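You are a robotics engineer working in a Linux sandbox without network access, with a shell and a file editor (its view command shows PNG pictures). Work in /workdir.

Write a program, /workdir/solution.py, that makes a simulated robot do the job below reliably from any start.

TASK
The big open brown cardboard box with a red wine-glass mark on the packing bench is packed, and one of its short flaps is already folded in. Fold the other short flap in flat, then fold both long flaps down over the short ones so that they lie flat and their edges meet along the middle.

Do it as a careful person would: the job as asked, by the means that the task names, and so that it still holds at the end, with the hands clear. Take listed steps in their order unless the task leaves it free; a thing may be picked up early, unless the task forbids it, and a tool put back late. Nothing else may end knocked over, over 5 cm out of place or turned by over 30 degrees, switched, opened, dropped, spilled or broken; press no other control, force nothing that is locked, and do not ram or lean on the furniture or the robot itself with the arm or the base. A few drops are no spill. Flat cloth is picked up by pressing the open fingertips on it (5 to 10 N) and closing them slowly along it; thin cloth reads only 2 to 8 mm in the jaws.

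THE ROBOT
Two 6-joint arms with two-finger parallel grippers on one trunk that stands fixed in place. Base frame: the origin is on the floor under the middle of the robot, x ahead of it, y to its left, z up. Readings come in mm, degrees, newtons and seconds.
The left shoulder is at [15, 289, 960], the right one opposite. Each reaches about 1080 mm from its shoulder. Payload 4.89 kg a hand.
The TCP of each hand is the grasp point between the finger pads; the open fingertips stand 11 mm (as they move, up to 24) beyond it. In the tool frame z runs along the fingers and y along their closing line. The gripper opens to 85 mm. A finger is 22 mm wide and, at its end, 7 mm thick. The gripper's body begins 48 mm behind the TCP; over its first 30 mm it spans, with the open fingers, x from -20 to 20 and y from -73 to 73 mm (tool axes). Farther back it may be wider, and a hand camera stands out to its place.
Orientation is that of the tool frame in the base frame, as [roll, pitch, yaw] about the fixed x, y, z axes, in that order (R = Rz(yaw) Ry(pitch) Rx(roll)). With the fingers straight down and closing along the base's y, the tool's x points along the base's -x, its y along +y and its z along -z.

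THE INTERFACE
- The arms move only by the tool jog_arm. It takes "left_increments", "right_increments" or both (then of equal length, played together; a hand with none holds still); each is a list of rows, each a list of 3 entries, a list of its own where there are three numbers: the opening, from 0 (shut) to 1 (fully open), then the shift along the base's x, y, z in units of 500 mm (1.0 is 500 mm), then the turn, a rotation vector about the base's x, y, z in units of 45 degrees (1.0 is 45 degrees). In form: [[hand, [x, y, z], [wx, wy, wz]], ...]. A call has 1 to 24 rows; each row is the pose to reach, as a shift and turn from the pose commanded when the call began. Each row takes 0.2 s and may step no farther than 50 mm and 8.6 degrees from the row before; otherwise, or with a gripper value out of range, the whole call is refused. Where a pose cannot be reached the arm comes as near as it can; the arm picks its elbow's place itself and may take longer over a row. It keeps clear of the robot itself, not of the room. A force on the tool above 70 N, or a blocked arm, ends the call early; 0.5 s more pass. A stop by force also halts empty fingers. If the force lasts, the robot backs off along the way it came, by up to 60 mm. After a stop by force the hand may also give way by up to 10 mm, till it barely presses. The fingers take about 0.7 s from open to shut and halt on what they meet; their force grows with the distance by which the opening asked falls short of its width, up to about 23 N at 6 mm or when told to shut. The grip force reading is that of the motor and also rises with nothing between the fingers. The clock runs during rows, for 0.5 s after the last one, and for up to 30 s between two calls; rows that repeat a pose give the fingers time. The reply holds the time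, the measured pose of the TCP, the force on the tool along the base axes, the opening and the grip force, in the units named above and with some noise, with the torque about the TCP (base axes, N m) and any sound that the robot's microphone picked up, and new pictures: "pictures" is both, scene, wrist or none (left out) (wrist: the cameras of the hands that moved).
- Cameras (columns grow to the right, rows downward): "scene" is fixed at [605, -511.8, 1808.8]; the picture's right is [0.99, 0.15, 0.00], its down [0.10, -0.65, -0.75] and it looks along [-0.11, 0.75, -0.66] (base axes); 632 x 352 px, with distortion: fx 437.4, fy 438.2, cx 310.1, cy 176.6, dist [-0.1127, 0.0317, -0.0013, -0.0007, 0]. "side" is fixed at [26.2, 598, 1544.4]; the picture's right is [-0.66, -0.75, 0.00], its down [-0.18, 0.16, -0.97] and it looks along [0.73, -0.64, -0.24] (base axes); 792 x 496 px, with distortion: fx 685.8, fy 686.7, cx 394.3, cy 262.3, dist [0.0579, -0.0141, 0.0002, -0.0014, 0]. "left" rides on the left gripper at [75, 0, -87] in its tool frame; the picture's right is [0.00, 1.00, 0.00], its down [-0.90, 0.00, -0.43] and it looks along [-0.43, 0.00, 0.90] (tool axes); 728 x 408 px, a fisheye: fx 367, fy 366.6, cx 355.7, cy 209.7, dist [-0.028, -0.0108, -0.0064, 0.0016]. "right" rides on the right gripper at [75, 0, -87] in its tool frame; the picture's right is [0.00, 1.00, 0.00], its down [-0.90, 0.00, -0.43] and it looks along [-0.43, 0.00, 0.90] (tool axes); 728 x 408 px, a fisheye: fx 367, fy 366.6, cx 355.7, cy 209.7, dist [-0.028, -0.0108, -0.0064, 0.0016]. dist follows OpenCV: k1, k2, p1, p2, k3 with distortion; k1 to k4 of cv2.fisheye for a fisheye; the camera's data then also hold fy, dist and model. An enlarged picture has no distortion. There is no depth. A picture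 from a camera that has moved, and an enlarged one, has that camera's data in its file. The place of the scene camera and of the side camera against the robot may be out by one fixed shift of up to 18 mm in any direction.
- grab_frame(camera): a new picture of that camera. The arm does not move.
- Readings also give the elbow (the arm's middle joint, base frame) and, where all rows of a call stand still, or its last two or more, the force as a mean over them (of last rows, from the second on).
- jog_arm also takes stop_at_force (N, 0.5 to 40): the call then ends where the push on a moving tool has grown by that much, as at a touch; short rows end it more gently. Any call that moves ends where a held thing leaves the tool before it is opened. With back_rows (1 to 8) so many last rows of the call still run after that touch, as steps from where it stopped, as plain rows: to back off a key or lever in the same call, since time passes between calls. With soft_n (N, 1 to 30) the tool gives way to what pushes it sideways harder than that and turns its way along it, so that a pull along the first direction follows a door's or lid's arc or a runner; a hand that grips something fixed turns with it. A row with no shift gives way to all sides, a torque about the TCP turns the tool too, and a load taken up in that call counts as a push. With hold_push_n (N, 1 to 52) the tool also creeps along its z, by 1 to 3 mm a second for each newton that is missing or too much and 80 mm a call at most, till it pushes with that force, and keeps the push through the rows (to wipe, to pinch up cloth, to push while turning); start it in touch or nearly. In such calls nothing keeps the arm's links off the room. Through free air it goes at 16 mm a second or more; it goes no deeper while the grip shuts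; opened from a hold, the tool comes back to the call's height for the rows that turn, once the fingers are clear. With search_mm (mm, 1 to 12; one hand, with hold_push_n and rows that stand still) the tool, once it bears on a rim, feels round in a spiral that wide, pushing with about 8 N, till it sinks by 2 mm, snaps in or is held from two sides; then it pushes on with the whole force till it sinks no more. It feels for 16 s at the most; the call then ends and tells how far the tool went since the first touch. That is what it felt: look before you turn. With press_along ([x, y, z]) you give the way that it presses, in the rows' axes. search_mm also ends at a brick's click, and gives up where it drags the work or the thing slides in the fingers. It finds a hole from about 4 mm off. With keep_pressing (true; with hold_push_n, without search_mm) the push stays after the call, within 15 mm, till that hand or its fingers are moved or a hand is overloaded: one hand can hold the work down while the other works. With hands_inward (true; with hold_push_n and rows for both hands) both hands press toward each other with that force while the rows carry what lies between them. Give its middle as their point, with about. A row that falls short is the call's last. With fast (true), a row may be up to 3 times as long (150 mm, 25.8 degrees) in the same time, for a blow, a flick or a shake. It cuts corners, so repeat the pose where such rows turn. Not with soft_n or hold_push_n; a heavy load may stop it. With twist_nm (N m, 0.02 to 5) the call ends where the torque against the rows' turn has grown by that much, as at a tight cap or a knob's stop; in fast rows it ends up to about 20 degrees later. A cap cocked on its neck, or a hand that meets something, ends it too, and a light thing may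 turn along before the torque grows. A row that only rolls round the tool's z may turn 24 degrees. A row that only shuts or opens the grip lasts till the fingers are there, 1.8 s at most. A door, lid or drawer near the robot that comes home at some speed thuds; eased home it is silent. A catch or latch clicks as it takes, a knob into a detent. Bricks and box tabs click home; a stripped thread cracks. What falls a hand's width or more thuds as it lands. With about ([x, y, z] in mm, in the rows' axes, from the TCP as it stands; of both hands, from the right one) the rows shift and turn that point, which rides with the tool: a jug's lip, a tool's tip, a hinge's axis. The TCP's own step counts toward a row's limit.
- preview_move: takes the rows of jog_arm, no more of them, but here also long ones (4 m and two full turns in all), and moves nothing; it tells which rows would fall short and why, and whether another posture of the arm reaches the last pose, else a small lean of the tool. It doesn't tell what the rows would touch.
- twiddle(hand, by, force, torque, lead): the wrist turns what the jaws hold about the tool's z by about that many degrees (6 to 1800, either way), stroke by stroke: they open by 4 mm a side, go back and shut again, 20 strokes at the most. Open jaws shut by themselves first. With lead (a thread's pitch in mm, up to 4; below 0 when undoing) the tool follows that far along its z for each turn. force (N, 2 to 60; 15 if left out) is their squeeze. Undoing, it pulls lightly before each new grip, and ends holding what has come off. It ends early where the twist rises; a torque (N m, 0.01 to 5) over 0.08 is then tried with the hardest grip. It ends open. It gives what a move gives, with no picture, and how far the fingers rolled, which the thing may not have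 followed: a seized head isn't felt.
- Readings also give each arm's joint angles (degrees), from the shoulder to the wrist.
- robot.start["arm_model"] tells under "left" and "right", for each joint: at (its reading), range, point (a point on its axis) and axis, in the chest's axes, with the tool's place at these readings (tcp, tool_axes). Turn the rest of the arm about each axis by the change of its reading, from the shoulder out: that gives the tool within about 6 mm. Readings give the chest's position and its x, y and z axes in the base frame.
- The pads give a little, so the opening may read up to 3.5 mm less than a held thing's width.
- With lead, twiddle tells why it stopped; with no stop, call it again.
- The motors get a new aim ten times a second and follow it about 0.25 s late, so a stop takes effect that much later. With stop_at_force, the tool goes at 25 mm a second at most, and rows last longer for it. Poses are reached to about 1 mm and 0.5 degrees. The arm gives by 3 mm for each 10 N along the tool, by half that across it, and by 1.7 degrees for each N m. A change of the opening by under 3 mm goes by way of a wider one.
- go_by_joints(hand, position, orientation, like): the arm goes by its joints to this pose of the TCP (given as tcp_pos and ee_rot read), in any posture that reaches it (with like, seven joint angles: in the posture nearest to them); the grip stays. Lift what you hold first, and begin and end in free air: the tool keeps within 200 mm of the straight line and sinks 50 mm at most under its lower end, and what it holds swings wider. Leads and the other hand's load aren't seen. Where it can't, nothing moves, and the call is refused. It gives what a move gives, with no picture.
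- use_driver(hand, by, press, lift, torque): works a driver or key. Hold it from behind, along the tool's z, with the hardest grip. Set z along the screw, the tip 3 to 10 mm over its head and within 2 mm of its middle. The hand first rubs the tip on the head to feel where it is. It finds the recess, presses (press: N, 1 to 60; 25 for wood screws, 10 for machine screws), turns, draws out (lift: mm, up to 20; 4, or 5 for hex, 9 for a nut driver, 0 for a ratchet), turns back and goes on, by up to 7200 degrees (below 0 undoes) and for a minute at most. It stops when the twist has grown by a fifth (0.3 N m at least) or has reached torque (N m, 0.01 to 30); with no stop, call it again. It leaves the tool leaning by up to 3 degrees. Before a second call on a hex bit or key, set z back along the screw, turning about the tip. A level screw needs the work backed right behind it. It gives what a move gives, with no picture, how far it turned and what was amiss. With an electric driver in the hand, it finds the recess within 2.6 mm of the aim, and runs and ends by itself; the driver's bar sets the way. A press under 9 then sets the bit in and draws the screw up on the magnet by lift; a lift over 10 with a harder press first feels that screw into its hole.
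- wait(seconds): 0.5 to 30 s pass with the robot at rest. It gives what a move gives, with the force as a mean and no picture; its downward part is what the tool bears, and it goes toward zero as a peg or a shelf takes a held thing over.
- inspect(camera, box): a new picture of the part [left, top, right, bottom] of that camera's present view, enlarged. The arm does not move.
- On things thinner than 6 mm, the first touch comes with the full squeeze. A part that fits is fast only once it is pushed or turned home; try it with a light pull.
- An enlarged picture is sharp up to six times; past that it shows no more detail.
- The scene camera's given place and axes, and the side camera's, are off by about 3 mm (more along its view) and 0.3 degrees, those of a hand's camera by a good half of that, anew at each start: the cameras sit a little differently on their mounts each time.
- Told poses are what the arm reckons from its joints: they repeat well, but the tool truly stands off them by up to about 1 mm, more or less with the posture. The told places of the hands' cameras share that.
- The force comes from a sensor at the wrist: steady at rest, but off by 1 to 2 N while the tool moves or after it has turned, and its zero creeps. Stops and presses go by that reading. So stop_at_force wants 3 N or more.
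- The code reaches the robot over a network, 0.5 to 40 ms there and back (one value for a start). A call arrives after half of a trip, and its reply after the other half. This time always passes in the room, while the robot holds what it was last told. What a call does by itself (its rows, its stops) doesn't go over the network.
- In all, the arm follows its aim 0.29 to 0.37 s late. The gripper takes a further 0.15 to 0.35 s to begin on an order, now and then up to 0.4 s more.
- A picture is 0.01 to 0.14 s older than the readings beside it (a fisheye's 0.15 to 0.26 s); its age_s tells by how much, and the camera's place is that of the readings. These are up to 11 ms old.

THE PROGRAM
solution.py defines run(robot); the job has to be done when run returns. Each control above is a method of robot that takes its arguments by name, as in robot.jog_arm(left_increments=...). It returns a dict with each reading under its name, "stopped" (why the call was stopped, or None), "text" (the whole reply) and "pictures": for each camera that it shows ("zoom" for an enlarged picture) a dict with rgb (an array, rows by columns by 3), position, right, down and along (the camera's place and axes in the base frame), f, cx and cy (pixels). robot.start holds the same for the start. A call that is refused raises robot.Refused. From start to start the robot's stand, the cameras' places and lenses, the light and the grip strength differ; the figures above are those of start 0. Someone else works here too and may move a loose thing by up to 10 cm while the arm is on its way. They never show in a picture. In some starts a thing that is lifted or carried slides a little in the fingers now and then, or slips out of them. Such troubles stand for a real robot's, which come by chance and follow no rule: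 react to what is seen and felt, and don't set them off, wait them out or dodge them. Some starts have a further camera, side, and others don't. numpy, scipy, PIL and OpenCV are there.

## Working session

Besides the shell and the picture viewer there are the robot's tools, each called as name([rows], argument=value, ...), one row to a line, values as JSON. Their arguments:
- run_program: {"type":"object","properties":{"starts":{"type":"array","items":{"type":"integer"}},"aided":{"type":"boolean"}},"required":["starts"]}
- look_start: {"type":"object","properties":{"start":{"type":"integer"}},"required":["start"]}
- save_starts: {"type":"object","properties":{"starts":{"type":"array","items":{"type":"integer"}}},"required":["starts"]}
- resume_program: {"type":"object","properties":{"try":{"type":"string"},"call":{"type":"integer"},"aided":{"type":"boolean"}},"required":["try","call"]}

Start 0 reads:
clock: 0.0
left_tcp_pos: [343.0, 181.3, 1419.5]
left_ee_rot: [-180.0, 0.0, -180.0]
left_force: [0.0, 0.0, 0.0]
left_wrist_torque: [0.0, 0.0, 0.0]
left_width: 85.2
left_grip_force: 0.2
left_joint angles: [18.9, -4.3, 0.0, 49.2, 44.9, 90.0, 18.9]
left_elbow: [27.8, 423.9, 1383.9]
right_tcp_pos: [364.0, -134.2, 1372.7]
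right_ee_rot: [-180.0, 0.0, -180.0]
right_force: [0.0, 0.0, 0.0]
right_wrist_torque: [0.0, 0.0, 0.0]
right_width: 85.2
right_grip_force: 0.0
right_joint angles: [24.5, -3.0, 0.0, 57.0, 54.0, 90.0, 24.5]
right_elbow: [37.0, -422.9, 1384.0]
chest position: [0.0, -0.2, 960.0]
chest axes: [[1.0, 0.0004, 0.0], [-0.0004, 1.0, 0.0], [0.0, 0.0, 1.0]]
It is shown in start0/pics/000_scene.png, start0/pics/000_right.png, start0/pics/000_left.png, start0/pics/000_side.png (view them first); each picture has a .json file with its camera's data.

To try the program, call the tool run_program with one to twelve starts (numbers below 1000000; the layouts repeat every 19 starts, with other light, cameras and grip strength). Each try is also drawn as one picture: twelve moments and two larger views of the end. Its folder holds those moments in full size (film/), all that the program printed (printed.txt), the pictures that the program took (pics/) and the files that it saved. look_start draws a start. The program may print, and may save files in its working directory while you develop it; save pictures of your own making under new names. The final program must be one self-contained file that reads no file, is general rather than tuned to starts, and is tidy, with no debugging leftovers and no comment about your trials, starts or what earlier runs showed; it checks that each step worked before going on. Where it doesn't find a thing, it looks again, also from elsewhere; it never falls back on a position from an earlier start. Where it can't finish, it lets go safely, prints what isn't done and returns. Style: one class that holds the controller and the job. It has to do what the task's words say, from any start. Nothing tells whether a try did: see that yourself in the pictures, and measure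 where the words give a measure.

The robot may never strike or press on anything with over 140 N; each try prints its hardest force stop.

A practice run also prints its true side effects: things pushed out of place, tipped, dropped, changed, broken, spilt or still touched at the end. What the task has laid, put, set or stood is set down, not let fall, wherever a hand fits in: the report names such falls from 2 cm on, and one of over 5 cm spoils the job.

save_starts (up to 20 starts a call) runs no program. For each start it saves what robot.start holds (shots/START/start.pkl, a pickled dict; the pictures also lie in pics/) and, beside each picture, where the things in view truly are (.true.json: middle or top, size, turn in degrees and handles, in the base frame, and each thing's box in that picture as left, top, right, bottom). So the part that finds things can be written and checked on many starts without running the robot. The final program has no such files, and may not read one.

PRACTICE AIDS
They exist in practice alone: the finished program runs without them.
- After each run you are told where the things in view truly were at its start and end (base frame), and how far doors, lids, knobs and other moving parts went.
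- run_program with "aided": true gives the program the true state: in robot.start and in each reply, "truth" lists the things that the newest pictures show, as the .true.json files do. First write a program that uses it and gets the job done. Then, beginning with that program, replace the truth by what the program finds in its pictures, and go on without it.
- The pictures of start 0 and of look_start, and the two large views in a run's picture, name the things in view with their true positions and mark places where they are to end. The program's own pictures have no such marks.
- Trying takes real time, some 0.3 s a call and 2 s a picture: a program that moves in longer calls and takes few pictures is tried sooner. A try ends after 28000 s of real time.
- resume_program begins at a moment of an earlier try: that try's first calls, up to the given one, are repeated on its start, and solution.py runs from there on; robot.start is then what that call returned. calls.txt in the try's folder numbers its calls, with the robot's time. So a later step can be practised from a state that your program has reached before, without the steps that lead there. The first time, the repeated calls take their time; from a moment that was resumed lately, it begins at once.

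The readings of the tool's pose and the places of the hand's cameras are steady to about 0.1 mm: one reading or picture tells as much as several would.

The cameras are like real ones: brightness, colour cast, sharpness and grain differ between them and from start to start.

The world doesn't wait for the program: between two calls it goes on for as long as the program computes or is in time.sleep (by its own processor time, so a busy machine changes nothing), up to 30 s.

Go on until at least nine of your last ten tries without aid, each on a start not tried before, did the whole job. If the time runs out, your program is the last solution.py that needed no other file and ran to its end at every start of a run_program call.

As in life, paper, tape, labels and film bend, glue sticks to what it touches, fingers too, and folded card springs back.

```bash
cd /workdir; ls -laR . | head -50; cat start0/pics/*.json; nproc; free -g
```

```text
.:
total 16
drwxr-xr-x  4 agent agent 4096 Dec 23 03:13 .
drwxr-xr-x 22 root  root  4096 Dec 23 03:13 ..
drwxr-xr-x  2 agent agent 4096 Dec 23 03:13 pics
drwxr-xr-x  3 agent agent 4096 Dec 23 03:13 start0

./pics:
total 8
drwxr-xr-x 2 agent agent 4096 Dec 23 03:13 .
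drwxr-xr-x 4 agent agent 4096 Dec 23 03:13 ..

./start0:
total 12
drwxr-xr-x 3 agent agent 4096 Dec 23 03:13 .
drwxr-xr-x 4 agent agent 4096 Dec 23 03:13 ..
drwxr-xr-x 2 agent agent 4096 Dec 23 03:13 pics

./start0/pics:
total 1580
drwxr-xr-x 2 agent agent   4096 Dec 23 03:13 .
drwxr-xr-x 3 agent agent   4096 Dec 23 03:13 ..
-rw-r--r-- 1 agent agent    270 Jan  1  1970 000_left.json
-rw-r--r-- 1 agent agent 352251 Jan  1  1970 000_left.png
-rw-r--r-- 1 agent agent    273 Jan  1  1970 000_right.json
-rw-r--r-- 1 agent agent 403640 Jan  1  1970 000_right.png
-rw-r--r-- 1 agent agent    276 Jan  1  1970 000_scene.json
-rw-r--r-- 1 agent agent 311118 Jan  1  1970 000_scene.png
-rw-r--r-- 1 agent agent    271 Jan  1  1970 000_side.json
-rw-r--r-- 1 agent agent 523809 Jan  1  1970 000_side.png
{"position": [268.3, 181.5, 1507.5], "right": [-0.0003, 1.0, -0.0003], "down": [0.903, 0.0004, 0.4296], "along": [0.4296, -0.0002, -0.903], "f": 367.0, "cx": 355.7, "cy": 209.7, "fy": 366.6, "dist": [-0.028, -0.0108, -0.0064, 0.0016], "model": "fisheye", "age_s": 0.216}{"position": [289.3, -133.5, 1460.1], "right": [-0.0002, 1.0, -0.0003], "down": [0.9032, 0.0003, 0.4293], "along": [0.4293, -0.0002, -0.9032], "f": 367.0, "cx": 355.7, "cy": 209.7, "fy": 366.6, "dist": [-0.028, -0.0108, -0.0064, 0.0016], "model": "fisheye", "age_s": 0.252}{"position": [605.0, -511.8, 1808.8], "right": [0.9893, 0.1458, 0.0], "down": [0.0959, -0.6505, -0.7534], "along": [-0.1099, 0.7454, -0.6576], "f": 437.4, "cx": 310.1, "cy": 176.6, "fy": 438.2, "dist": [-0.1127, 0.0317, -0.0013, -0.0007, 0], "model": "radial", "age_s": 0.078}{"position": [26.2, 598.0, 1544.4], "right": [-0.6576, -0.7534, 0.0], "down": [-0.183, 0.1598, -0.97], "along": [0.7308, -0.6378, -0.243], "f": 685.8, "cx": 394.3, "cy": 262.3, "fy":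 686.7, "dist": [0.0579, -0.0141, 0.0002, -0.0014, 0], "model": "radial", "age_s": 0.074}2
               total        used        free      shared  buff/cache   available
Mem:               3           0           3           0           0           3
Swap:              0           0           0
```

View /workdir/start0/pics/000_scene.png

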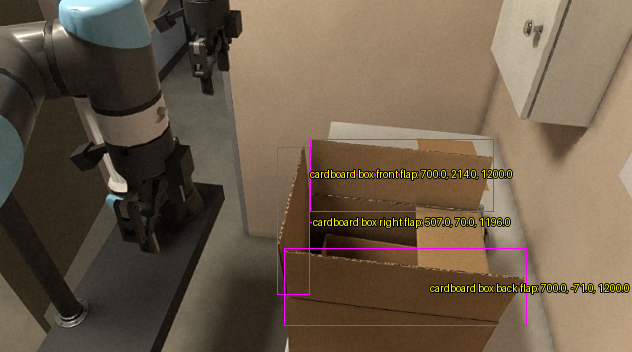

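View /workdir/start0/pics/000_right.png

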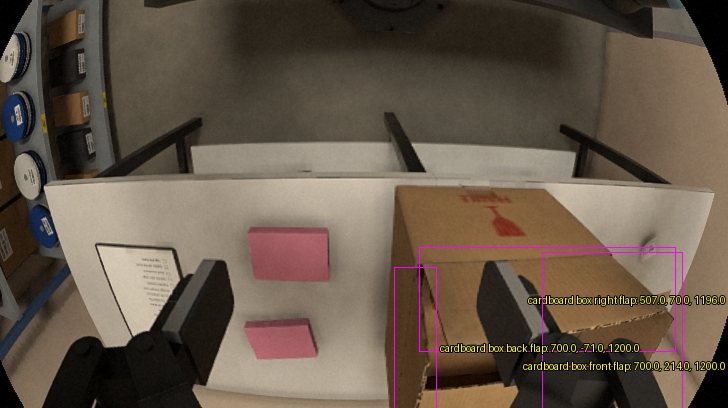

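View /workdir/start0/pics/000_left.png

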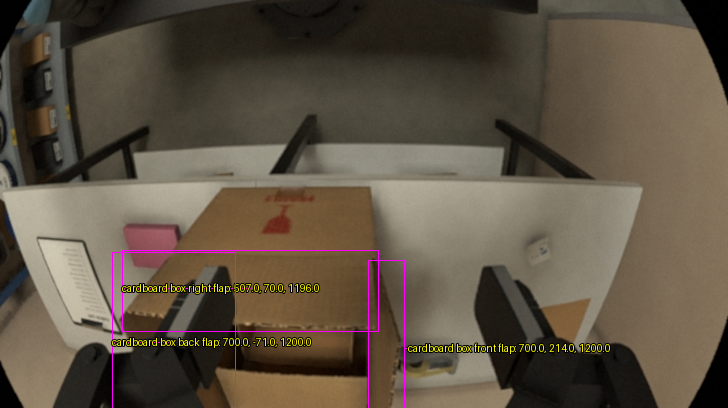

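View /workdir/start0/pics/000_side.png

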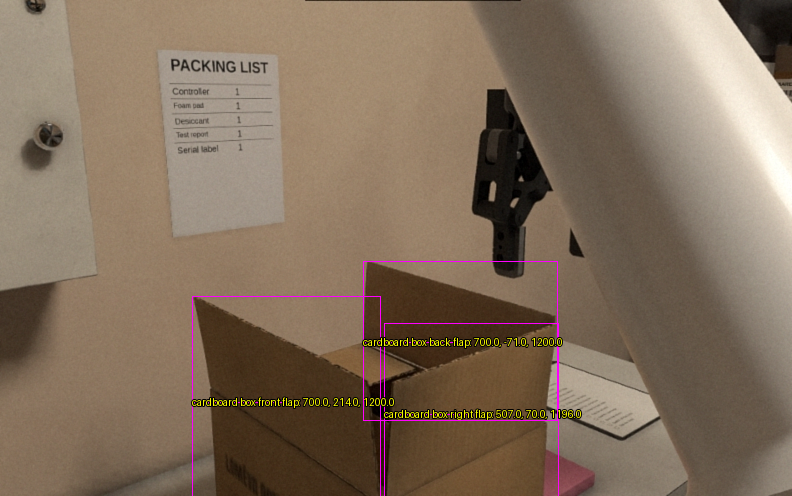

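save_starts(starts=[0,1,2,3,4,5,6,7,8,9,10,11,12,13,14,15,16,17,18])

```text
shots/0: start.pkl, pics/000_scene.true.json, pics/000_right.true.json, pics/000_left.true.json, pics/000_side.true.json
shots/1: start.pkl, pics/000_scene.true.json, pics/000_right.true.json, pics/000_left.true.json, pics/000_side.true.json
shots/2: start.pkl, pics/000_scene.true.json, pics/000_right.true.json, pics/000_left.true.json, pics/000_side.true.json
shots/3: start.pkl, pics/000_scene.true.json, pics/000_right.true.json, pics/000_left.true.json, pics/000_side.true.json
shots/4: start.pkl, pics/000_scene.true.json, pics/000_right.true.json, pics/000_left.true.json, pics/000_side.true.json
shots/5: start.pkl, pics/000_scene.true.json, pics/000_right.true.json, pics/000_left.true.json, pics/000_side.true.json
shots/6: start.pkl, pics/000_scene.true.json, pics/000_right.true.json, pics/000_left.true.json, pics/000_side.true.json
shots/7: start.pkl, pics/000_scene.true.json, pics/000_right.true.json, pics/000_left.true.json, pics/000_side.true.json
shots/8: start.pkl, pics/000_scene.true.json, pics/000_right.true.json, pics/000_left.true.json, pics/000_side.true.json
shots/9: start.pkl, pics/000_scene.true.json, pics/000_right.true.json, pics/000_left.true.json, pics/000_side.true.json
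shots/10: start.pkl, pics/000_scene.true.json, pics/000_right.true.json, pics/000_left.true.json, pics/000_side.true.json
shots/11: start.pkl, pics/000_scene.true.json, pics/000_right.true.json, pics/000_left.true.json, pics/000_side.true.json
shots/12: start.pkl, pics/000_scene.true.json, pics/000_right.true.json, pics/000_left.true.json, pics/000_side.true.json
shots/13: start.pkl, pics/000_scene.true.json, pics/000_right.true.json, pics/000_left.true.json, pics/000_side.true.json
shots/14: start.pkl, pics/000_scene.true.json, pics/000_right.true.json, pics/000_left.true.json, pics/000_side.true.json
shots/15: start.pkl, pics/000_scene.true.json, pics/000_right.true.json, pics/000_left.true.json, pics/000_side.true.json
shots/16: start.pkl, pics/000_scene.true.json, pics/000_right.true.json, pics/000_left.true.json, pics/000_side.true.json
shots/17: start.pkl, pics/000_scene.true.json, pics/000_right.true.json, pics/000_left.true.json, pics/000_side.true.json
shots/18: start.pkl, pics/000_scene.true.json, pics/000_right.true.json, pics/000_left.true.json, pics/000_side.true.json
```

```bash
cd /workdir; ls shots/0/pics; cat shots/0/pics/000_scene.true.json; echo; cat shots/0/pics/000_left.true.json; echo; python3 -c "
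import pickle
d=pickle.load(open('shots/0/start.pkl','rb'))
for k,v in d.items():
    if k=='pictures':
        for c,p in v.items(): print(c,{a:(b if a!='rgb' else b.shape) for a,b in p.items()})
    else: print(k,':',v)
"; python3 -c "import cv2,scipy,numpy;print(cv2.__version__,scipy.__version__,numpy.__version__)"; python3 --version; pip list 2>/dev/null
```

```text
000_left.json
000_left.png
000_left.true.json
000_right.json
000_right.png
000_right.true.json
000_scene.json
000_scene.png
000_scene.true.json
000_side.json
000_side.png
000_side.true.json
{"time_s": 0.0, "things": [{"name": "cardboard box right flap", "centre": [507.0, 70.0, 1196.0], "handles": [[502.0, 70.0, 1258.0]], "moves": "turns", "axis": [0.0, -1.0, 0.0], "pivot": [513.0, 70.0, 1127.0], "now": 5.0, "shut_open": [-90.0, 60.0], "box": [277, 147, 309, 294]}, {"name": "cardboard box front flap", "centre": [700.0, 214.0, 1200.0], "handles": [[700.0, 221.0, 1261.0]], "moves": "turns", "axis": [-1.0, 0.0, 0.0], "pivot": [700.0, 207.0, 1132.0], "now": 6.0, "shut_open": [-90.0, 60.0], "box": [310, 139, 493, 211]}, {"name": "cardboard box back flap", "centre": [700.0, -71.0, 1200.0], "handles": [[700.0, -76.0, 1262.0]], "moves": "turns", "axis": [1.0, 0.0, 0.0], "pivot": [700.0, -67.0, 1132.0], "now": 4.0, "shut_open": [-90.0, 60.0], "box": [284, 248, 526, 325]}]}
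{"time_s": 0.0, "things": [{"name": "cardboard box right flap", "centre": [507.0, 70.0, 1196.0], "handles": [[502.0, 70.0, 1258.0]], "moves": "turns", "axis": [0.0, -1.0, 0.0], "pivot": [513.0, 70.0, 1127.0], "now": 5.0, "shut_open": [-90.0, 60.0], "box": [122, 250, 378, 331]}, {"name": "cardboard box front flap", "centre": [700.0, 214.0, 1200.0], "handles": [[700.0, 221.0, 1261.0]], "moves": "turns", "axis": [-1.0, 0.0, 0.0], "pivot": [700.0, 207.0, 1132.0], "now": 6.0, "shut_open": [-90.0, 60.0], "box": [368, 260, 404, 435]}, {"name": "cardboard box back flap", "centre": [700.0, -71.0, 1200.0], "handles": [[700.0, -76.0, 1262.0]], "moves": "turns", "axis": [1.0, 0.0, 0.0], "pivot": [700.0, -67.0, 1132.0], "now": 4.0, "shut_open": [-90.0, 60.0], "box": [112, 252, 235, 436]}]}
stopped : None
text : clock: 0.0
left_tcp_pos: [343.0, 181.3, 1419.5]
left_ee_rot: [-180.0, 0.0, -180.0]
left_force: [0.0, 0.0, 0.0]
left_wrist_torque: [0.0, 0.0, 0.0]
left_width: 85.2
left_grip_force: 0.2
left_joint angles: [18.9, -4.3, 0.0, 49.2, 44.9, 90.0, 18.9]
left_elbow: [27.8, 423.9, 1383.9]
right_tcp_pos: [364.0, -134.2, 1372.7]
right_ee_rot: [-180.0, 0.0, -180.0]
right_force: [0.0, 0.0, 0.0]
right_wrist_torque: [0.0, 0.0, 0.0]
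right_width: 85.2
right_grip_force: 0.0
right_joint angles: [24.5, -3.0, 0.0, 57.0, 54.0, 90.0, 24.5]
right_elbow: [37.0, -422.9, 1384.0]
chest position: [0.0, -0.2, 960.0]
chest axes: [[1.0, 0.0004, 0.0], [-0.0004, 1.0, 0.0], [0.0, 0.0, 1.0]]
clock : 0.0
left_tcp_pos : [343.0, 181.3, 1419.5]
left_ee_rot : [-180.0, 0.0, -180.0]
left_force : [0.0, 0.0, 0.0]
left_wrist_torque : [0.0, 0.0, 0.0]
left_width : 85.2
left_grip_force : 0.2
left_joint angles : [18.9, -4.3, 0.0, 49.2, 44.9, 90.0, 18.9]
left_elbow : [27.8, 423.9, 1383.9]
right_tcp_pos : [364.0, -134.2, 1372.7]
right_ee_rot : [-180.0, 0.0, -180.0]
right_force : [0.0, 0.0, 0.0]
right_wrist_torque : [0.0, 0.0, 0.0]
right_width : 85.2
right_grip_force : 0.0
right_joint angles : [24.5, -3.0, 0.0, 57.0, 54.0, 90.0, 24.5]
right_elbow : [37.0, -422.9, 1384.0]
chest position : [0.0, -0.2, 960.0]
chest axes : [[1.0, 0.0004, 0.0], [-0.0004, 1.0, 0.0], [0.0, 0.0, 1.0]]
scene {'position': array([ 605. , -511.8, 1808.8]), 'right': array([0.9893, 0.1458, 0.    ]), 'down': array([ 0.0959, -0.6505, -0.7534]), 'along': array([-0.1099,  0.7454, -0.6576]), 'f': 437.4, 'cx': 310.1, 'cy': 176.6, 'fy': 438.2, 'dist': array([-0.1127,  0.0317, -0.0013, -0.0007,  0.    ]), 'model': 'radial', 'age_s': 0.078, 'rgb': (352, 632, 3)}
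right {'position': array([ 289.3, -133.5, 1460.1]), 'right': array([-2.e-04,  1.e+00, -3.e-04]), 'down': array([9.032e-01, 3.000e-04, 4.293e-01]), 'along': array([ 4.293e-01, -2.000e-04, -9.032e-01]), 'f': 367.0, 'cx': 355.7, 'cy': 209.7, 'fy': 366.6, 'dist': array([-0.028 , -0.0108, -0.0064,  0.0016]), 'model': 'fisheye', 'age_s': 0.252, 'rgb': (408, 728, 3)}
left {'position': array([ 268.3,  181.5, 1507.5]), 'right': array([-3.e-04,  1.e+00, -3.e-04]), 'down': array([9.030e-01, 4.000e-04, 4.296e-01]), 'along': array([ 4.296e-01, -2.000e-04, -9.030e-01]), 'f': 367.0, 'cx': 355.7, 'cy': 209.7, 'fy': 366.6, 'dist': array([-0.028 , -0.0108, -0.0064,  0.0016]), 'model': 'fisheye', 'age_s': 0.216, 'rgb': (408, 728, 3)}
side {'position': array([  26.2,  598. , 1544.4]), 'right': array([-0.6576, -0.7534,  0.    ]), 'down': array([-0.183 ,  0.1598, -0.97  ]), 'along': array([ 0.7308, -0.6378, -0.243 ]), 'f': 685.8, 'cx': 394.3, 'cy': 262.3, 'fy': 686.7, 'dist': array([ 0.0579, -0.0141,  0.0002, -0.0014,  0.    ]), 'model': 'radial', 'age_s': 0.074, 'rgb': (496, 792, 3)}
arm_model : {'left': {'at': [18.9, -4.28, 0.0, 49.19, 44.91, 89.98, 18.91], 'range': [[-170.0, 170.0], [-95.0, 112.0], [0.0, 0.0], [2.0, 164.0], [-66.0, 273.0], [-170.0, 170.0], [-175.0, 175.0]], 'point': [[60.0, 420.0, 0.0], [15.3, 289.4, 0.0], [15.3, 289.4, 0.0], [27.7, 423.6, 423.8], [289.5, 334.0, 701.5], [248.4, 213.9, 701.5], [343.0, 181.5, 601.5]], 'axis': [[0.0, 0.0, -1.0], [0.3239, 0.9461, 0.0], [0.0, 0.0, 0.0], [0.3239, 0.9461, 0.0], [-0.3239, -0.9461, 0.0], [0.9461, -0.3239, 0.0001], [0.0, 0.0003, 1.0]], 'slides': [False, False, False, False, False, False, False], 'tcp': [343.0, 181.4, 459.4], 'tool_axes': [[-1.0, -0.0003, 0.0], [-0.0003, 1.0, -0.0003], [0.0, -0.0003, -1.0]]}, 'right': {'at': [24.48,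 -2.99, 0.0, 57.03, 54.01, 90.0, 24.47], 'range': [[-170.0, 170.0], [-95.0, 112.0], [0.0, 0.0], [2.0, 164.0], [-66.0, 273.0], [-170.0, 170.0], [-175.0, 175.0]], 'point': [[60.0, -420.0, 0.0], [2.8, -294.4, 0.0], [2.8, -294.4, 0.0], [37.0, -422.8, 424.4], [325.7, -291.3, 654.6], [273.1, -175.7, 654.6], [364.1, -134.3, 554.6]], 'axis': [[0.0, 0.0, 1.0], [-0.4144, 0.9101, 0.0], [0.0, 0.0, 0.0], [-0.4144, 0.9101, 0.0], [0.4144, -0.9101, 0.0], [-0.9101, -0.4144, 0.0005], [-0.0004, -0.0001, -1.0]], 'slides': [False, False, False, False, False, False, False], 'tcp': [364.0, -134.3, 412.5], 'tool_axes': [[-1.0, -0.0003, 0.0004], [-0.0003, 1.0, -0.0001], [-0.0004, -0.0001, -1.0]]}}
4.12.0 1.16.1 2.3.5
Python 3.13.15
```

```bash
cd /workdir; cat > summ.py <<'E'
import pickle,json,glob,sys,numpy as np
for s in map(int,sys.argv[1:]):
    d=pickle.load(open(f'shots/{s}/start.pkl','rb'))
    T={}
    for f in glob.glob(f'shots/{s}/pics/*.true.json'):
        for t in json.load(open(f))['things']: T[t['name']]=t
    print(s,'L',d['left_tcp_pos'],'R',d['right_tcp_pos'],'chest',d['chest position'],d['chest axes'][0],{c:(p['position'].tolist(),p['rgb'].shape[:2]) for c,p in d['pictures'].items() if c in('scene','side')})
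    for n,t in sorted(T.items()): print('    ',n,{k:v for k,v in t.items() if k not in('name','box','moves')})
E
python3 summ.py $(seq 0 18)
cat > mont.py <<'E'
import pickle,sys,cv2,numpy as np
cam=sys.argv[1]; ss=list(map(int,sys.argv[2:]))
ims=[]
for s in ss:
    d=pickle.load(open(f'shots/{s}/start.pkl','rb'))
    if cam not in d['pictures']: continue
    im=cv2.resize(d['pictures'][cam]['rgb'][:,:,::-1],(480,280),interpolation=cv2.INTER_AREA)
    cv2.putText(im,str(s),(5,25),0,0.8,(0,255,0),2); ims.append(im)
while len(ims)%4: ims.append(ims[0]*0)
cv2.imwrite(f'm_{cam}.png',np.vstack([np.hstack(ims[i:i+4]) for i in range(0,len(ims),4)]))
E
for c in scene side left right; do python3 mont.py $c $(seq 0 18); done
```

```text
0 L [343.0, 181.3, 1419.5] R [364.0, -134.2, 1372.7] chest [0.0, -0.2, 960.0] [1.0, 0.0004, 0.0] {'scene': ([605.0, -511.8, 1808.8], (352, 632)), 'side': ([26.2, 598.0, 1544.4], (496, 792))}
     cardboard box back flap {'centre': [700.0, -71.0, 1200.0], 'handles': [[700.0, -76.0, 1262.0]], 'axis': [1.0, 0.0, 0.0], 'pivot': [700.0, -67.0, 1132.0], 'now': 4.0, 'shut_open': [-90.0, 60.0]}
     cardboard box front flap {'centre': [700.0, 214.0, 1200.0], 'handles': [[700.0, 221.0, 1261.0]], 'axis': [-1.0, 0.0, 0.0], 'pivot': [700.0, 207.0, 1132.0], 'now': 6.0, 'shut_open': [-90.0, 60.0]}
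     cardboard box right flap {'centre': [507.0, 70.0, 1196.0], 'handles': [[502.0, 70.0, 1258.0]], 'axis': [0.0, -1.0, 0.0], 'pivot': [513.0, 70.0, 1127.0], 'now': 5.0, 'shut_open': [-90.0, 60.0]}
1 L [359.9, 145.4, 1397.7] R [350.2, -166.8, 1372.5] chest [-0.1, -0.1, 960.1] [1.0, 0.0004, 0.0] {'scene': ([824.4, -476.3, 1827.4], (352, 632)), 'side': ([79.9, -637.7, 1529.6], (496, 792))}
     cardboard box back flap {'centre': [700.0, -171.0, 1200.0], 'handles': [[700.0, -176.0, 1262.0]], 'axis': [1.0, 0.0, 0.0], 'pivot': [700.0, -167.0, 1132.0], 'now': 4.0, 'shut_open': [-90.0, 60.0]}
     cardboard box front flap {'centre': [700.0, 114.0, 1200.0], 'handles': [[700.0, 121.0, 1261.0]], 'axis': [-1.0, 0.0, 0.0], 'pivot': [700.0, 107.0, 1132.0], 'now': 6.0, 'shut_open': [-90.0, 60.0]}
     cardboard box right flap {'centre': [507.0, -30.0, 1196.0], 'handles': [[502.0, -30.0, 1258.0]], 'axis': [0.0, -1.0, 0.0], 'pivot': [513.0, -30.0, 1127.0], 'now': 5.0, 'shut_open': [-90.0, 60.0]}
2 L [364.7, 132.1, 1372.9] R [353.1, -160.1, 1372.1] chest [-0.0, 0.1, 960.2] [1.0, 0.0004, 0.0] {'scene': ([749.8, 574.3, 1734.4], (352, 632)), 'side': ([370.0, 184.8, 2048.6], (496, 792))}
     cardboard box back flap {'centre': [700.0, -121.0, 1200.0], 'handles': [[700.0, -126.0, 1262.0]], 'axis': [1.0, 0.0, 0.0], 'pivot': [700.0, -117.0, 1132.0], 'now': 4.0, 'shut_open': [-90.0, 60.0]}
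     cardboard box front flap {'centre': [700.0, 164.0, 1200.0], 'handles': [[700.0, 171.0, 1261.0]], 'axis': [-1.0, 0.0, 0.0], 'pivot': [700.0, 157.0, 1132.0], 'now': 6.0, 'shut_open': [-90.0, 60.0]}
     cardboard box right flap {'centre': [507.0, 20.0, 1196.0], 'handles': [[502.0, 20.0, 1258.0]], 'axis': [0.0, -1.0, 0.0], 'pivot': [513.0, 20.0, 1127.0], 'now': 5.0, 'shut_open': [-90.0, 60.0]}
3 L [343.0, 180.3, 1398.6] R [377.3, -93.4, 1372.2] chest [-0.0, -0.1, 959.9] [1.0, 0.0004, 0.0] {'scene': ([796.2, 589.0, 1755.0], (352, 632)), 'side': ([126.9, 667.4, 1599.9], (496, 792))}
     cardboard box back flap {'centre': [700.0, -71.0, 1200.0], 'handles': [[700.0, -76.0, 1262.0]], 'axis': [1.0, 0.0, 0.0], 'pivot': [700.0, -67.0, 1132.0], 'now': 4.0, 'shut_open': [-90.0, 60.0]}
     cardboard box front flap {'centre': [700.0, 214.0, 1200.0], 'handles': [[700.0, 221.0, 1261.0]], 'axis': [-1.0, 0.0, 0.0], 'pivot': [700.0, 207.0, 1132.0], 'now': 6.0, 'shut_open': [-90.0, 60.0]}
     cardboard box right flap {'centre': [507.0, 70.0, 1196.0], 'handles': [[502.0, 70.0, 1258.0]], 'axis': [0.0, -1.0, 0.0], 'pivot': [513.0, 70.0, 1127.0], 'now': 5.0, 'shut_open': [-90.0, 60.0]}
4 L [351.1, 166.7, 1372.8] R [338.0, -190.6, 1413.6] chest [0.1, 0.0, 960.0] [1.0, 0.0004, 0.0] {'scene': ([872.6, -440.7, 1822.7], (352, 632)), 'side': ([608.7, 39.0, 2079.4], (496, 792))}
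     cardboard box back flap {'centre': [700.0, -171.0, 1200.0], 'handles': [[700.0, -176.0, 1262.0]], 'axis': [1.0, 0.0, 0.0], 'pivot': [700.0, -167.0, 1132.0], 'now': 4.0, 'shut_open': [-90.0, 60.0]}
     cardboard box front flap {'centre': [700.0, 114.0, 1200.0], 'handles': [[700.0, 121.0, 1261.0]], 'axis': [-1.0, 0.0, 0.0], 'pivot': [700.0, 107.0, 1132.0], 'now': 6.0, 'shut_open': [-90.0, 60.0]}
     cardboard box right flap {'centre': [507.0, -30.0, 1196.0], 'handles': [[502.0, -30.0, 1258.0]], 'axis': [0.0, -1.0, 0.0], 'pivot': [513.0, -30.0, 1127.0], 'now': 5.0, 'shut_open': [-90.0, 60.0]}
5 L [364.4, 133.2, 1373.1] R [373.7, -103.9, 1372.9] chest [0.1, -0.0, 960.2] [1.0, 0.0, 0.0] {'scene': ([956.4, -782.3, 1921.8], (352, 632)), 'side': ([653.6, 89.2, 2059.0], (496, 792))}
     cardboard box back flap {'centre': [700.0, -122.0, 1200.0], 'handles': [[700.0, -126.0, 1262.0]], 'axis': [1.0, 0.0, 0.0], 'pivot': [700.0, -117.0, 1132.0], 'now': 4.0, 'shut_open': [-90.0, 60.0]}
     cardboard box front flap {'centre': [700.0, 164.0, 1200.0], 'handles': [[700.0, 171.0, 1261.0]], 'axis': [-1.0, 0.0, 0.0], 'pivot': [700.0, 157.0, 1132.0], 'now': 6.0, 'shut_open': [-90.0, 60.0]}
     cardboard box right flap {'centre': [507.0, 20.0, 1196.0], 'handles': [[502.0, 20.0, 1258.0]], 'axis': [0.0, -1.0, 0.0], 'pivot': [513.0, 20.0, 1127.0], 'now': 5.0, 'shut_open': [-90.0, 60.0]}
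6 L [325.1, 211.7, 1419.2] R [369.8, -117.3, 1372.8] chest [0.0, -0.1, 959.8] [1.0, 0.0, 0.0] {'scene': ([805.1, -355.4, 1863.7], (352, 632)), 'side': ([73.7, 674.0, 1440.4], (496, 792))}
     cardboard box back flap {'centre': [700.0, -72.0, 1200.0], 'handles': [[700.0, -76.0, 1262.0]], 'axis': [1.0, 0.0, 0.0], 'pivot': [700.0, -67.0, 1132.0], 'now': 4.0, 'shut_open': [-90.0, 60.0]}
     cardboard box front flap {'centre': [700.0, 214.0, 1200.0], 'handles': [[700.0, 221.0, 1261.0]], 'axis': [-1.0, 0.0, 0.0], 'pivot': [700.0, 207.0, 1132.0], 'now': 6.0, 'shut_open': [-90.0, 60.0]}
     cardboard box right flap {'centre': [507.0, 70.0, 1196.0], 'handles': [[502.0, 70.0, 1258.0]], 'axis': [0.0, -1.0, 0.0], 'pivot': [513.0, 70.0, 1127.0], 'now': 5.0, 'shut_open': [-90.0, 60.0]}
7 L [374.5, 99.8, 1373.1] R [353.6, -160.1, 1372.7] chest [-0.1, 0.0, 959.9] [1.0, 0.0004, 0.0] {'scene': ([766.4, -379.8, 1932.7], (352, 632)), 'side': ([367.1, 118.5, 2063.2], (496, 792))}
     cardboard box back flap {'centre': [700.0, -171.0, 1200.0], 'handles': [[700.0, -176.0, 1262.0]], 'axis': [1.0, 0.0, 0.0], 'pivot': [700.0, -167.0, 1132.0], 'now': 4.0, 'shut_open': [-90.0, 60.0]}
     cardboard box front flap {'centre': [700.0, 114.0, 1200.0], 'handles': [[700.0, 121.0, 1261.0]], 'axis': [-1.0, 0.0, 0.0], 'pivot': [700.0, 107.0, 1132.0], 'now': 6.0, 'shut_open': [-90.0, 60.0]}
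     cardboard box right flap {'centre': [507.0, -30.0, 1196.0], 'handles': [[502.0, -30.0, 1258.0]], 'axis': [0.0, -1.0, 0.0], 'pivot': [513.0, -30.0, 1127.0], 'now': 5.0, 'shut_open': [-90.0, 60.0]}
8 L [365.6, 130.1, 1373.1] R [358.7, -147.5, 1372.5] chest [0.0, -0.1, 960.1] [1.0, 0.0, 0.0] {'scene': ([924.4, 9.0, 1932.8], (352, 632)), 'side': ([50.3, 604.7, 1519.0], (496, 792))}
     cardboard box back flap {'centre': [700.0, -122.0, 1200.0], 'handles': [[700.0, -126.0, 1262.0]], 'axis': [1.0, 0.0, 0.0], 'pivot': [700.0, -117.0, 1132.0], 'now': 4.0, 'shut_open': [-90.0, 60.0]}
     cardboard box front flap {'centre': [700.0, 164.0, 1200.0], 'handles': [[700.0, 171.0, 1261.0]], 'axis': [-1.0, 0.0, 0.0], 'pivot': [700.0, 157.0, 1132.0], 'now': 6.0, 'shut_open': [-90.0, 60.0]}
     cardboard box right flap {'centre': [507.0, 20.0, 1196.0], 'handles': [[502.0, 20.0, 1258.0]], 'axis': [0.0, -1.0, 0.0], 'pivot': [513.0, 20.0, 1127.0], 'now': 5.0, 'shut_open': [-90.0, 60.0]}
9 L [351.3, 163.5, 1372.9] R [369.4, -118.8, 1409.7] chest [0.0, -0.1, 960.1] [1.0, 0.0, 0.0] {'scene': ([840.6, -357.1, 1839.0], (352, 632)), 'side': ([267.5, 4.8, 2044.4], (496, 792))}
     cardboard box back flap {'centre': [700.0, -72.0, 1200.0], 'handles': [[700.0, -76.0, 1262.0]], 'axis': [1.0, 0.0, 0.0], 'pivot': [700.0, -67.0, 1132.0], 'now': 4.0, 'shut_open': [-90.0, 60.0]}
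     cardboard box front flap {'centre': [700.0, 214.0, 1200.0], 'handles': [[700.0, 221.0, 1261.0]], 'axis': [-1.0, 0.0, 0.0], 'pivot': [700.0, 207.0, 1132.0], 'now': 6.0, 'shut_open': [-90.0, 60.0]}
     cardboard box right flap {'centre': [507.0, 70.0, 1196.0], 'handles': [[502.0, 70.0, 1258.0]], 'axis': [0.0, -1.0, 0.0], 'pivot': [513.0, 70.0, 1127.0], 'now': 5.0, 'shut_open': [-90.0, 60.0]}
10 L [361.1, 143.4, 1372.7] R [358.9, -147.6, 1415.5] chest [0.1, 0.1, 960.0] [1.0, 0.0004, 0.0] {'scene': ([822.8, 370.8, 1886.7], (352, 632)), 'side': ([-179.0, 850.1, 1577.0], (496, 792))}
     cardboard box back flap {'centre': [700.0, -171.0, 1200.0], 'handles': [[700.0, -176.0, 1262.0]], 'axis': [1.0, 0.0, 0.0], 'pivot': [700.0, -167.0, 1132.0], 'now': 4.0, 'shut_open': [-90.0, 60.0]}
     cardboard box front flap {'centre': [700.0, 114.0, 1200.0], 'handles': [[700.0, 121.0, 1261.0]], 'axis': [-1.0, 0.0, 0.0], 'pivot': [700.0, 107.0, 1132.0], 'now': 6.0, 'shut_open': [-90.0, 60.0]}
     cardboard box right flap {'centre': [507.0, -30.0, 1196.0], 'handles': [[502.0, -30.0, 1258.0]], 'axis': [0.0, -1.0, 0.0], 'pivot': [513.0, -30.0, 1127.0], 'now': 5.0, 'shut_open': [-90.0, 60.0]}
11 L [356.9, 152.1, 1372.8] R [371.0, -113.2, 1372.9] chest [0.2, 0.0, 960.2] [1.0, 0.0, 0.0] {'scene': ([898.4, -219.9, 1908.0], (352, 632)), 'side': ([-175.2, -854.0, 1531.6], (496, 792))}
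     cardboard box back flap {'centre': [700.0, -122.0, 1200.0], 'handles': [[700.0, -126.0, 1262.0]], 'axis': [1.0, 0.0, 0.0], 'pivot': [700.0, -117.0, 1132.0], 'now': 4.0, 'shut_open': [-90.0, 60.0]}
     cardboard box front flap {'centre': [700.0, 164.0, 1200.0], 'handles': [[700.0, 171.0, 1261.0]], 'axis': [-1.0, 0.0, 0.0], 'pivot': [700.0, 157.0, 1132.0], 'now': 6.0, 'shut_open': [-90.0, 60.0]}
     cardboard box right flap {'centre': [507.0, 20.0, 1196.0], 'handles': [[502.0, 20.0, 1258.0]], 'axis': [0.0, -1.0, 0.0], 'pivot': [513.0, 20.0, 1127.0], 'now': 5.0, 'shut_open': [-90.0, 60.0]}
12 L [355.5, 155.5, 1400.1] R [362.0, -139.9, 1410.5] chest [-0.2, -0.0, 960.2] [1.0, 0.0004, 0.0] {'scene': ([666.7, 398.5, 1947.0], (352, 632)), 'side': ([-151.1, -844.1, 1726.5], (496, 792))}
     cardboard box back flap {'centre': [700.0, -171.0, 1200.0], 'handles': [[700.0, -176.0, 1262.0]], 'axis': [1.0, 0.0, 0.0], 'pivot': [700.0, -167.0, 1132.0], 'now': 4.0, 'shut_open': [-90.0, 60.0]}
     cardboard box front flap {'centre': [700.0, 114.0, 1200.0], 'handles': [[700.0, 121.0, 1261.0]], 'axis': [-1.0, 0.0, 0.0], 'pivot': [700.0, 107.0, 1132.0], 'now': 6.0, 'shut_open': [-90.0, 60.0]}
     cardboard box right flap {'centre': [507.0, -30.0, 1196.0], 'handles': [[502.0, -30.0, 1258.0]], 'axis': [0.0, -1.0, 0.0], 'pivot': [513.0, -30.0, 1127.0], 'now': 5.0, 'shut_open': [-90.0, 60.0]}
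13 L [357.3, 151.0, 1372.7] R [372.8, -108.8, 1372.8] chest [-0.0, 0.1, 960.0] [1.0, 0.0004, 0.0] {'scene': ([913.2, -264.7, 1876.0], (352, 632)), 'side': ([49.9, -588.4, 1483.1], (496, 792))}
     cardboard box back flap {'centre': [700.0, -121.0, 1200.0], 'handles': [[700.0, -126.0, 1262.0]], 'axis': [1.0, 0.0, 0.0], 'pivot': [700.0, -117.0, 1132.0], 'now': 4.0, 'shut_open': [-90.0, 60.0]}
     cardboard box front flap {'centre': [700.0, 164.0, 1200.0], 'handles': [[700.0, 171.0, 1261.0]], 'axis': [-1.0, 0.0, 0.0], 'pivot': [700.0, 157.0, 1132.0], 'now': 6.0, 'shut_open': [-90.0, 60.0]}
     cardboard box right flap {'centre': [507.0, 20.0, 1196.0], 'handles': [[502.0, 20.0, 1258.0]], 'axis': [0.0, -1.0, 0.0], 'pivot': [513.0, 20.0, 1127.0], 'now': 5.0, 'shut_open': [-90.0, 60.0]}
14 L [353.6, 159.4, 1373.0] R [341.6, -184.5, 1372.4] chest [0.1, 0.0, 960.1] [1.0, 0.0004, 0.0] {'scene': ([868.1, -550.4, 1706.0], (352, 632)), 'side': ([-203.4, 854.7, 1507.2], (496, 792))}
     cardboard box back flap {'centre': [700.0, -171.0, 1200.0], 'handles': [[700.0, -176.0, 1262.0]], 'axis': [1.0, 0.0, 0.0], 'pivot': [700.0, -167.0, 1132.0], 'now': 4.0, 'shut_open': [-90.0, 60.0]}
     cardboard box front flap {'centre': [700.0, 114.0, 1200.0], 'handles': [[700.0, 121.0, 1261.0]], 'axis': [-1.0, 0.0, 0.0], 'pivot': [700.0, 107.0, 1132.0], 'now': 6.0, 'shut_open': [-90.0, 60.0]}
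     cardboard box right flap {'centre': [507.0, -30.0, 1196.0], 'handles': [[502.0, -30.0, 1258.0]], 'axis': [0.0, -1.0, 0.0], 'pivot': [513.0, -30.0, 1127.0], 'now': 5.0, 'shut_open': [-90.0, 60.0]}
15 L [349.3, 167.9, 1373.5] R [371.5, -111.4, 1372.7] chest [-0.1, 0.2, 959.8] [1.0, 0.0, 0.0] {'scene': ([960.6, -604.5, 2103.2], (352, 632)), 'side': ([-207.9, 862.8, 1541.1], (496, 792))}
     cardboard box back flap {'centre': [700.0, -122.0, 1200.0], 'handles': [[700.0, -126.0, 1262.0]], 'axis': [1.0, 0.0, 0.0], 'pivot': [700.0, -117.0, 1132.0], 'now': 4.0, 'shut_open': [-90.0, 60.0]}
     cardboard box front flap {'centre': [700.0, 164.0, 1200.0], 'handles': [[700.0, 171.0, 1261.0]], 'axis': [-1.0, 0.0, 0.0], 'pivot': [700.0, 157.0, 1132.0], 'now': 6.0, 'shut_open': [-90.0, 60.0]}
     cardboard box right flap {'centre': [507.0, 20.0, 1196.0], 'handles': [[502.0, 20.0, 1258.0]], 'axis': [0.0, -1.0, 0.0], 'pivot': [513.0, 20.0, 1127.0], 'now': 5.0, 'shut_open': [-90.0, 60.0]}
16 L [350.8, 165.6, 1373.2] R [349.8, -167.9, 1373.0] chest [0.1, -0.1, 960.1] [1.0, 0.0004, 0.0] {'scene': ([760.4, -566.6, 1725.4], (352, 632)), 'side': ([705.5, 192.6, 2014.4], (496, 792))}
     cardboard box back flap {'centre': [700.0, -121.0, 1200.0], 'handles': [[700.0, -126.0, 1262.0]], 'axis': [1.0, 0.0, 0.0], 'pivot': [700.0, -117.0, 1132.0], 'now': 4.0, 'shut_open': [-90.0, 60.0]}
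     cardboard box front flap {'centre': [700.0, 164.0, 1200.0], 'handles': [[700.0, 171.0, 1261.0]], 'axis': [-1.0, 0.0, 0.0], 'pivot': [700.0, 157.0, 1132.0], 'now': 6.0, 'shut_open': [-90.0, 60.0]}
     cardboard box right flap {'centre': [507.0, 20.0, 1196.0], 'handles': [[502.0, 20.0, 1258.0]], 'axis': [0.0, -1.0, 0.0], 'pivot': [513.0, 20.0, 1127.0], 'now': 5.0, 'shut_open': [-90.0, 60.0]}
17 L [345.5, 178.1, 1372.0] R [370.8, -114.4, 1372.5] chest [0.0, -0.2, 959.9] [1.0, 0.0004, 0.0] {'scene': ([734.3, 808.6, 2063.9], (352, 632)), 'side': ([277.9, 25.8, 2058.7], (496, 792))}
     cardboard box back flap {'centre': [700.0, -121.0, 1200.0], 'handles': [[700.0, -126.0, 1262.0]], 'axis': [1.0, 0.0, 0.0], 'pivot': [700.0, -117.0, 1132.0], 'now': 4.0, 'shut_open': [-90.0, 60.0]}
     cardboard box front flap {'centre': [700.0, 164.0, 1200.0], 'handles': [[700.0, 171.0, 1261.0]], 'axis': [-1.0, 0.0, 0.0], 'pivot': [700.0, 157.0, 1132.0], 'now': 6.0, 'shut_open': [-90.0, 60.0]}
     cardboard box right flap {'centre': [507.0, 20.0, 1196.0], 'handles': [[502.0, 20.0, 1258.0]], 'axis': [0.0, -1.0, 0.0], 'pivot': [513.0, 20.0, 1127.0], 'now': 5.0, 'shut_open': [-90.0, 60.0]}
18 L [357.8, 149.5, 1421.2] R [348.4, -171.1, 1410.4] chest [-0.0, 0.0, 960.0] [1.0, 0.0004, 0.0] {'scene': ([849.1, -233.0, 1933.1], (352, 632)), 'side': ([-166.4, 856.9, 1576.7], (496, 792))}
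     cardboard box back flap {'centre': [700.0, -121.0, 1200.0], 'handles': [[700.0, -126.0, 1262.0]], 'axis': [1.0, 0.0, 0.0], 'pivot': [700.0, -117.0, 1132.0], 'now': 4.0, 'shut_open': [-90.0, 60.0]}
     cardboard box front flap {'centre': [700.0, 164.0, 1200.0], 'handles': [[700.0, 171.0, 1261.0]], 'axis': [-1.0, 0.0, 0.0], 'pivot': [700.0, 157.0, 1132.0], 'now': 6.0, 'shut_open': [-90.0, 60.0]}
     cardboard box right flap {'centre': [507.0, 20.0, 1196.0], 'handles': [[502.0, 20.0, 1258.0]], 'axis': [0.0, -1.0, 0.0], 'pivot': [513.0, 20.0, 1127.0], 'now': 5.0, 'shut_open': [-90.0, 60.0]}
```

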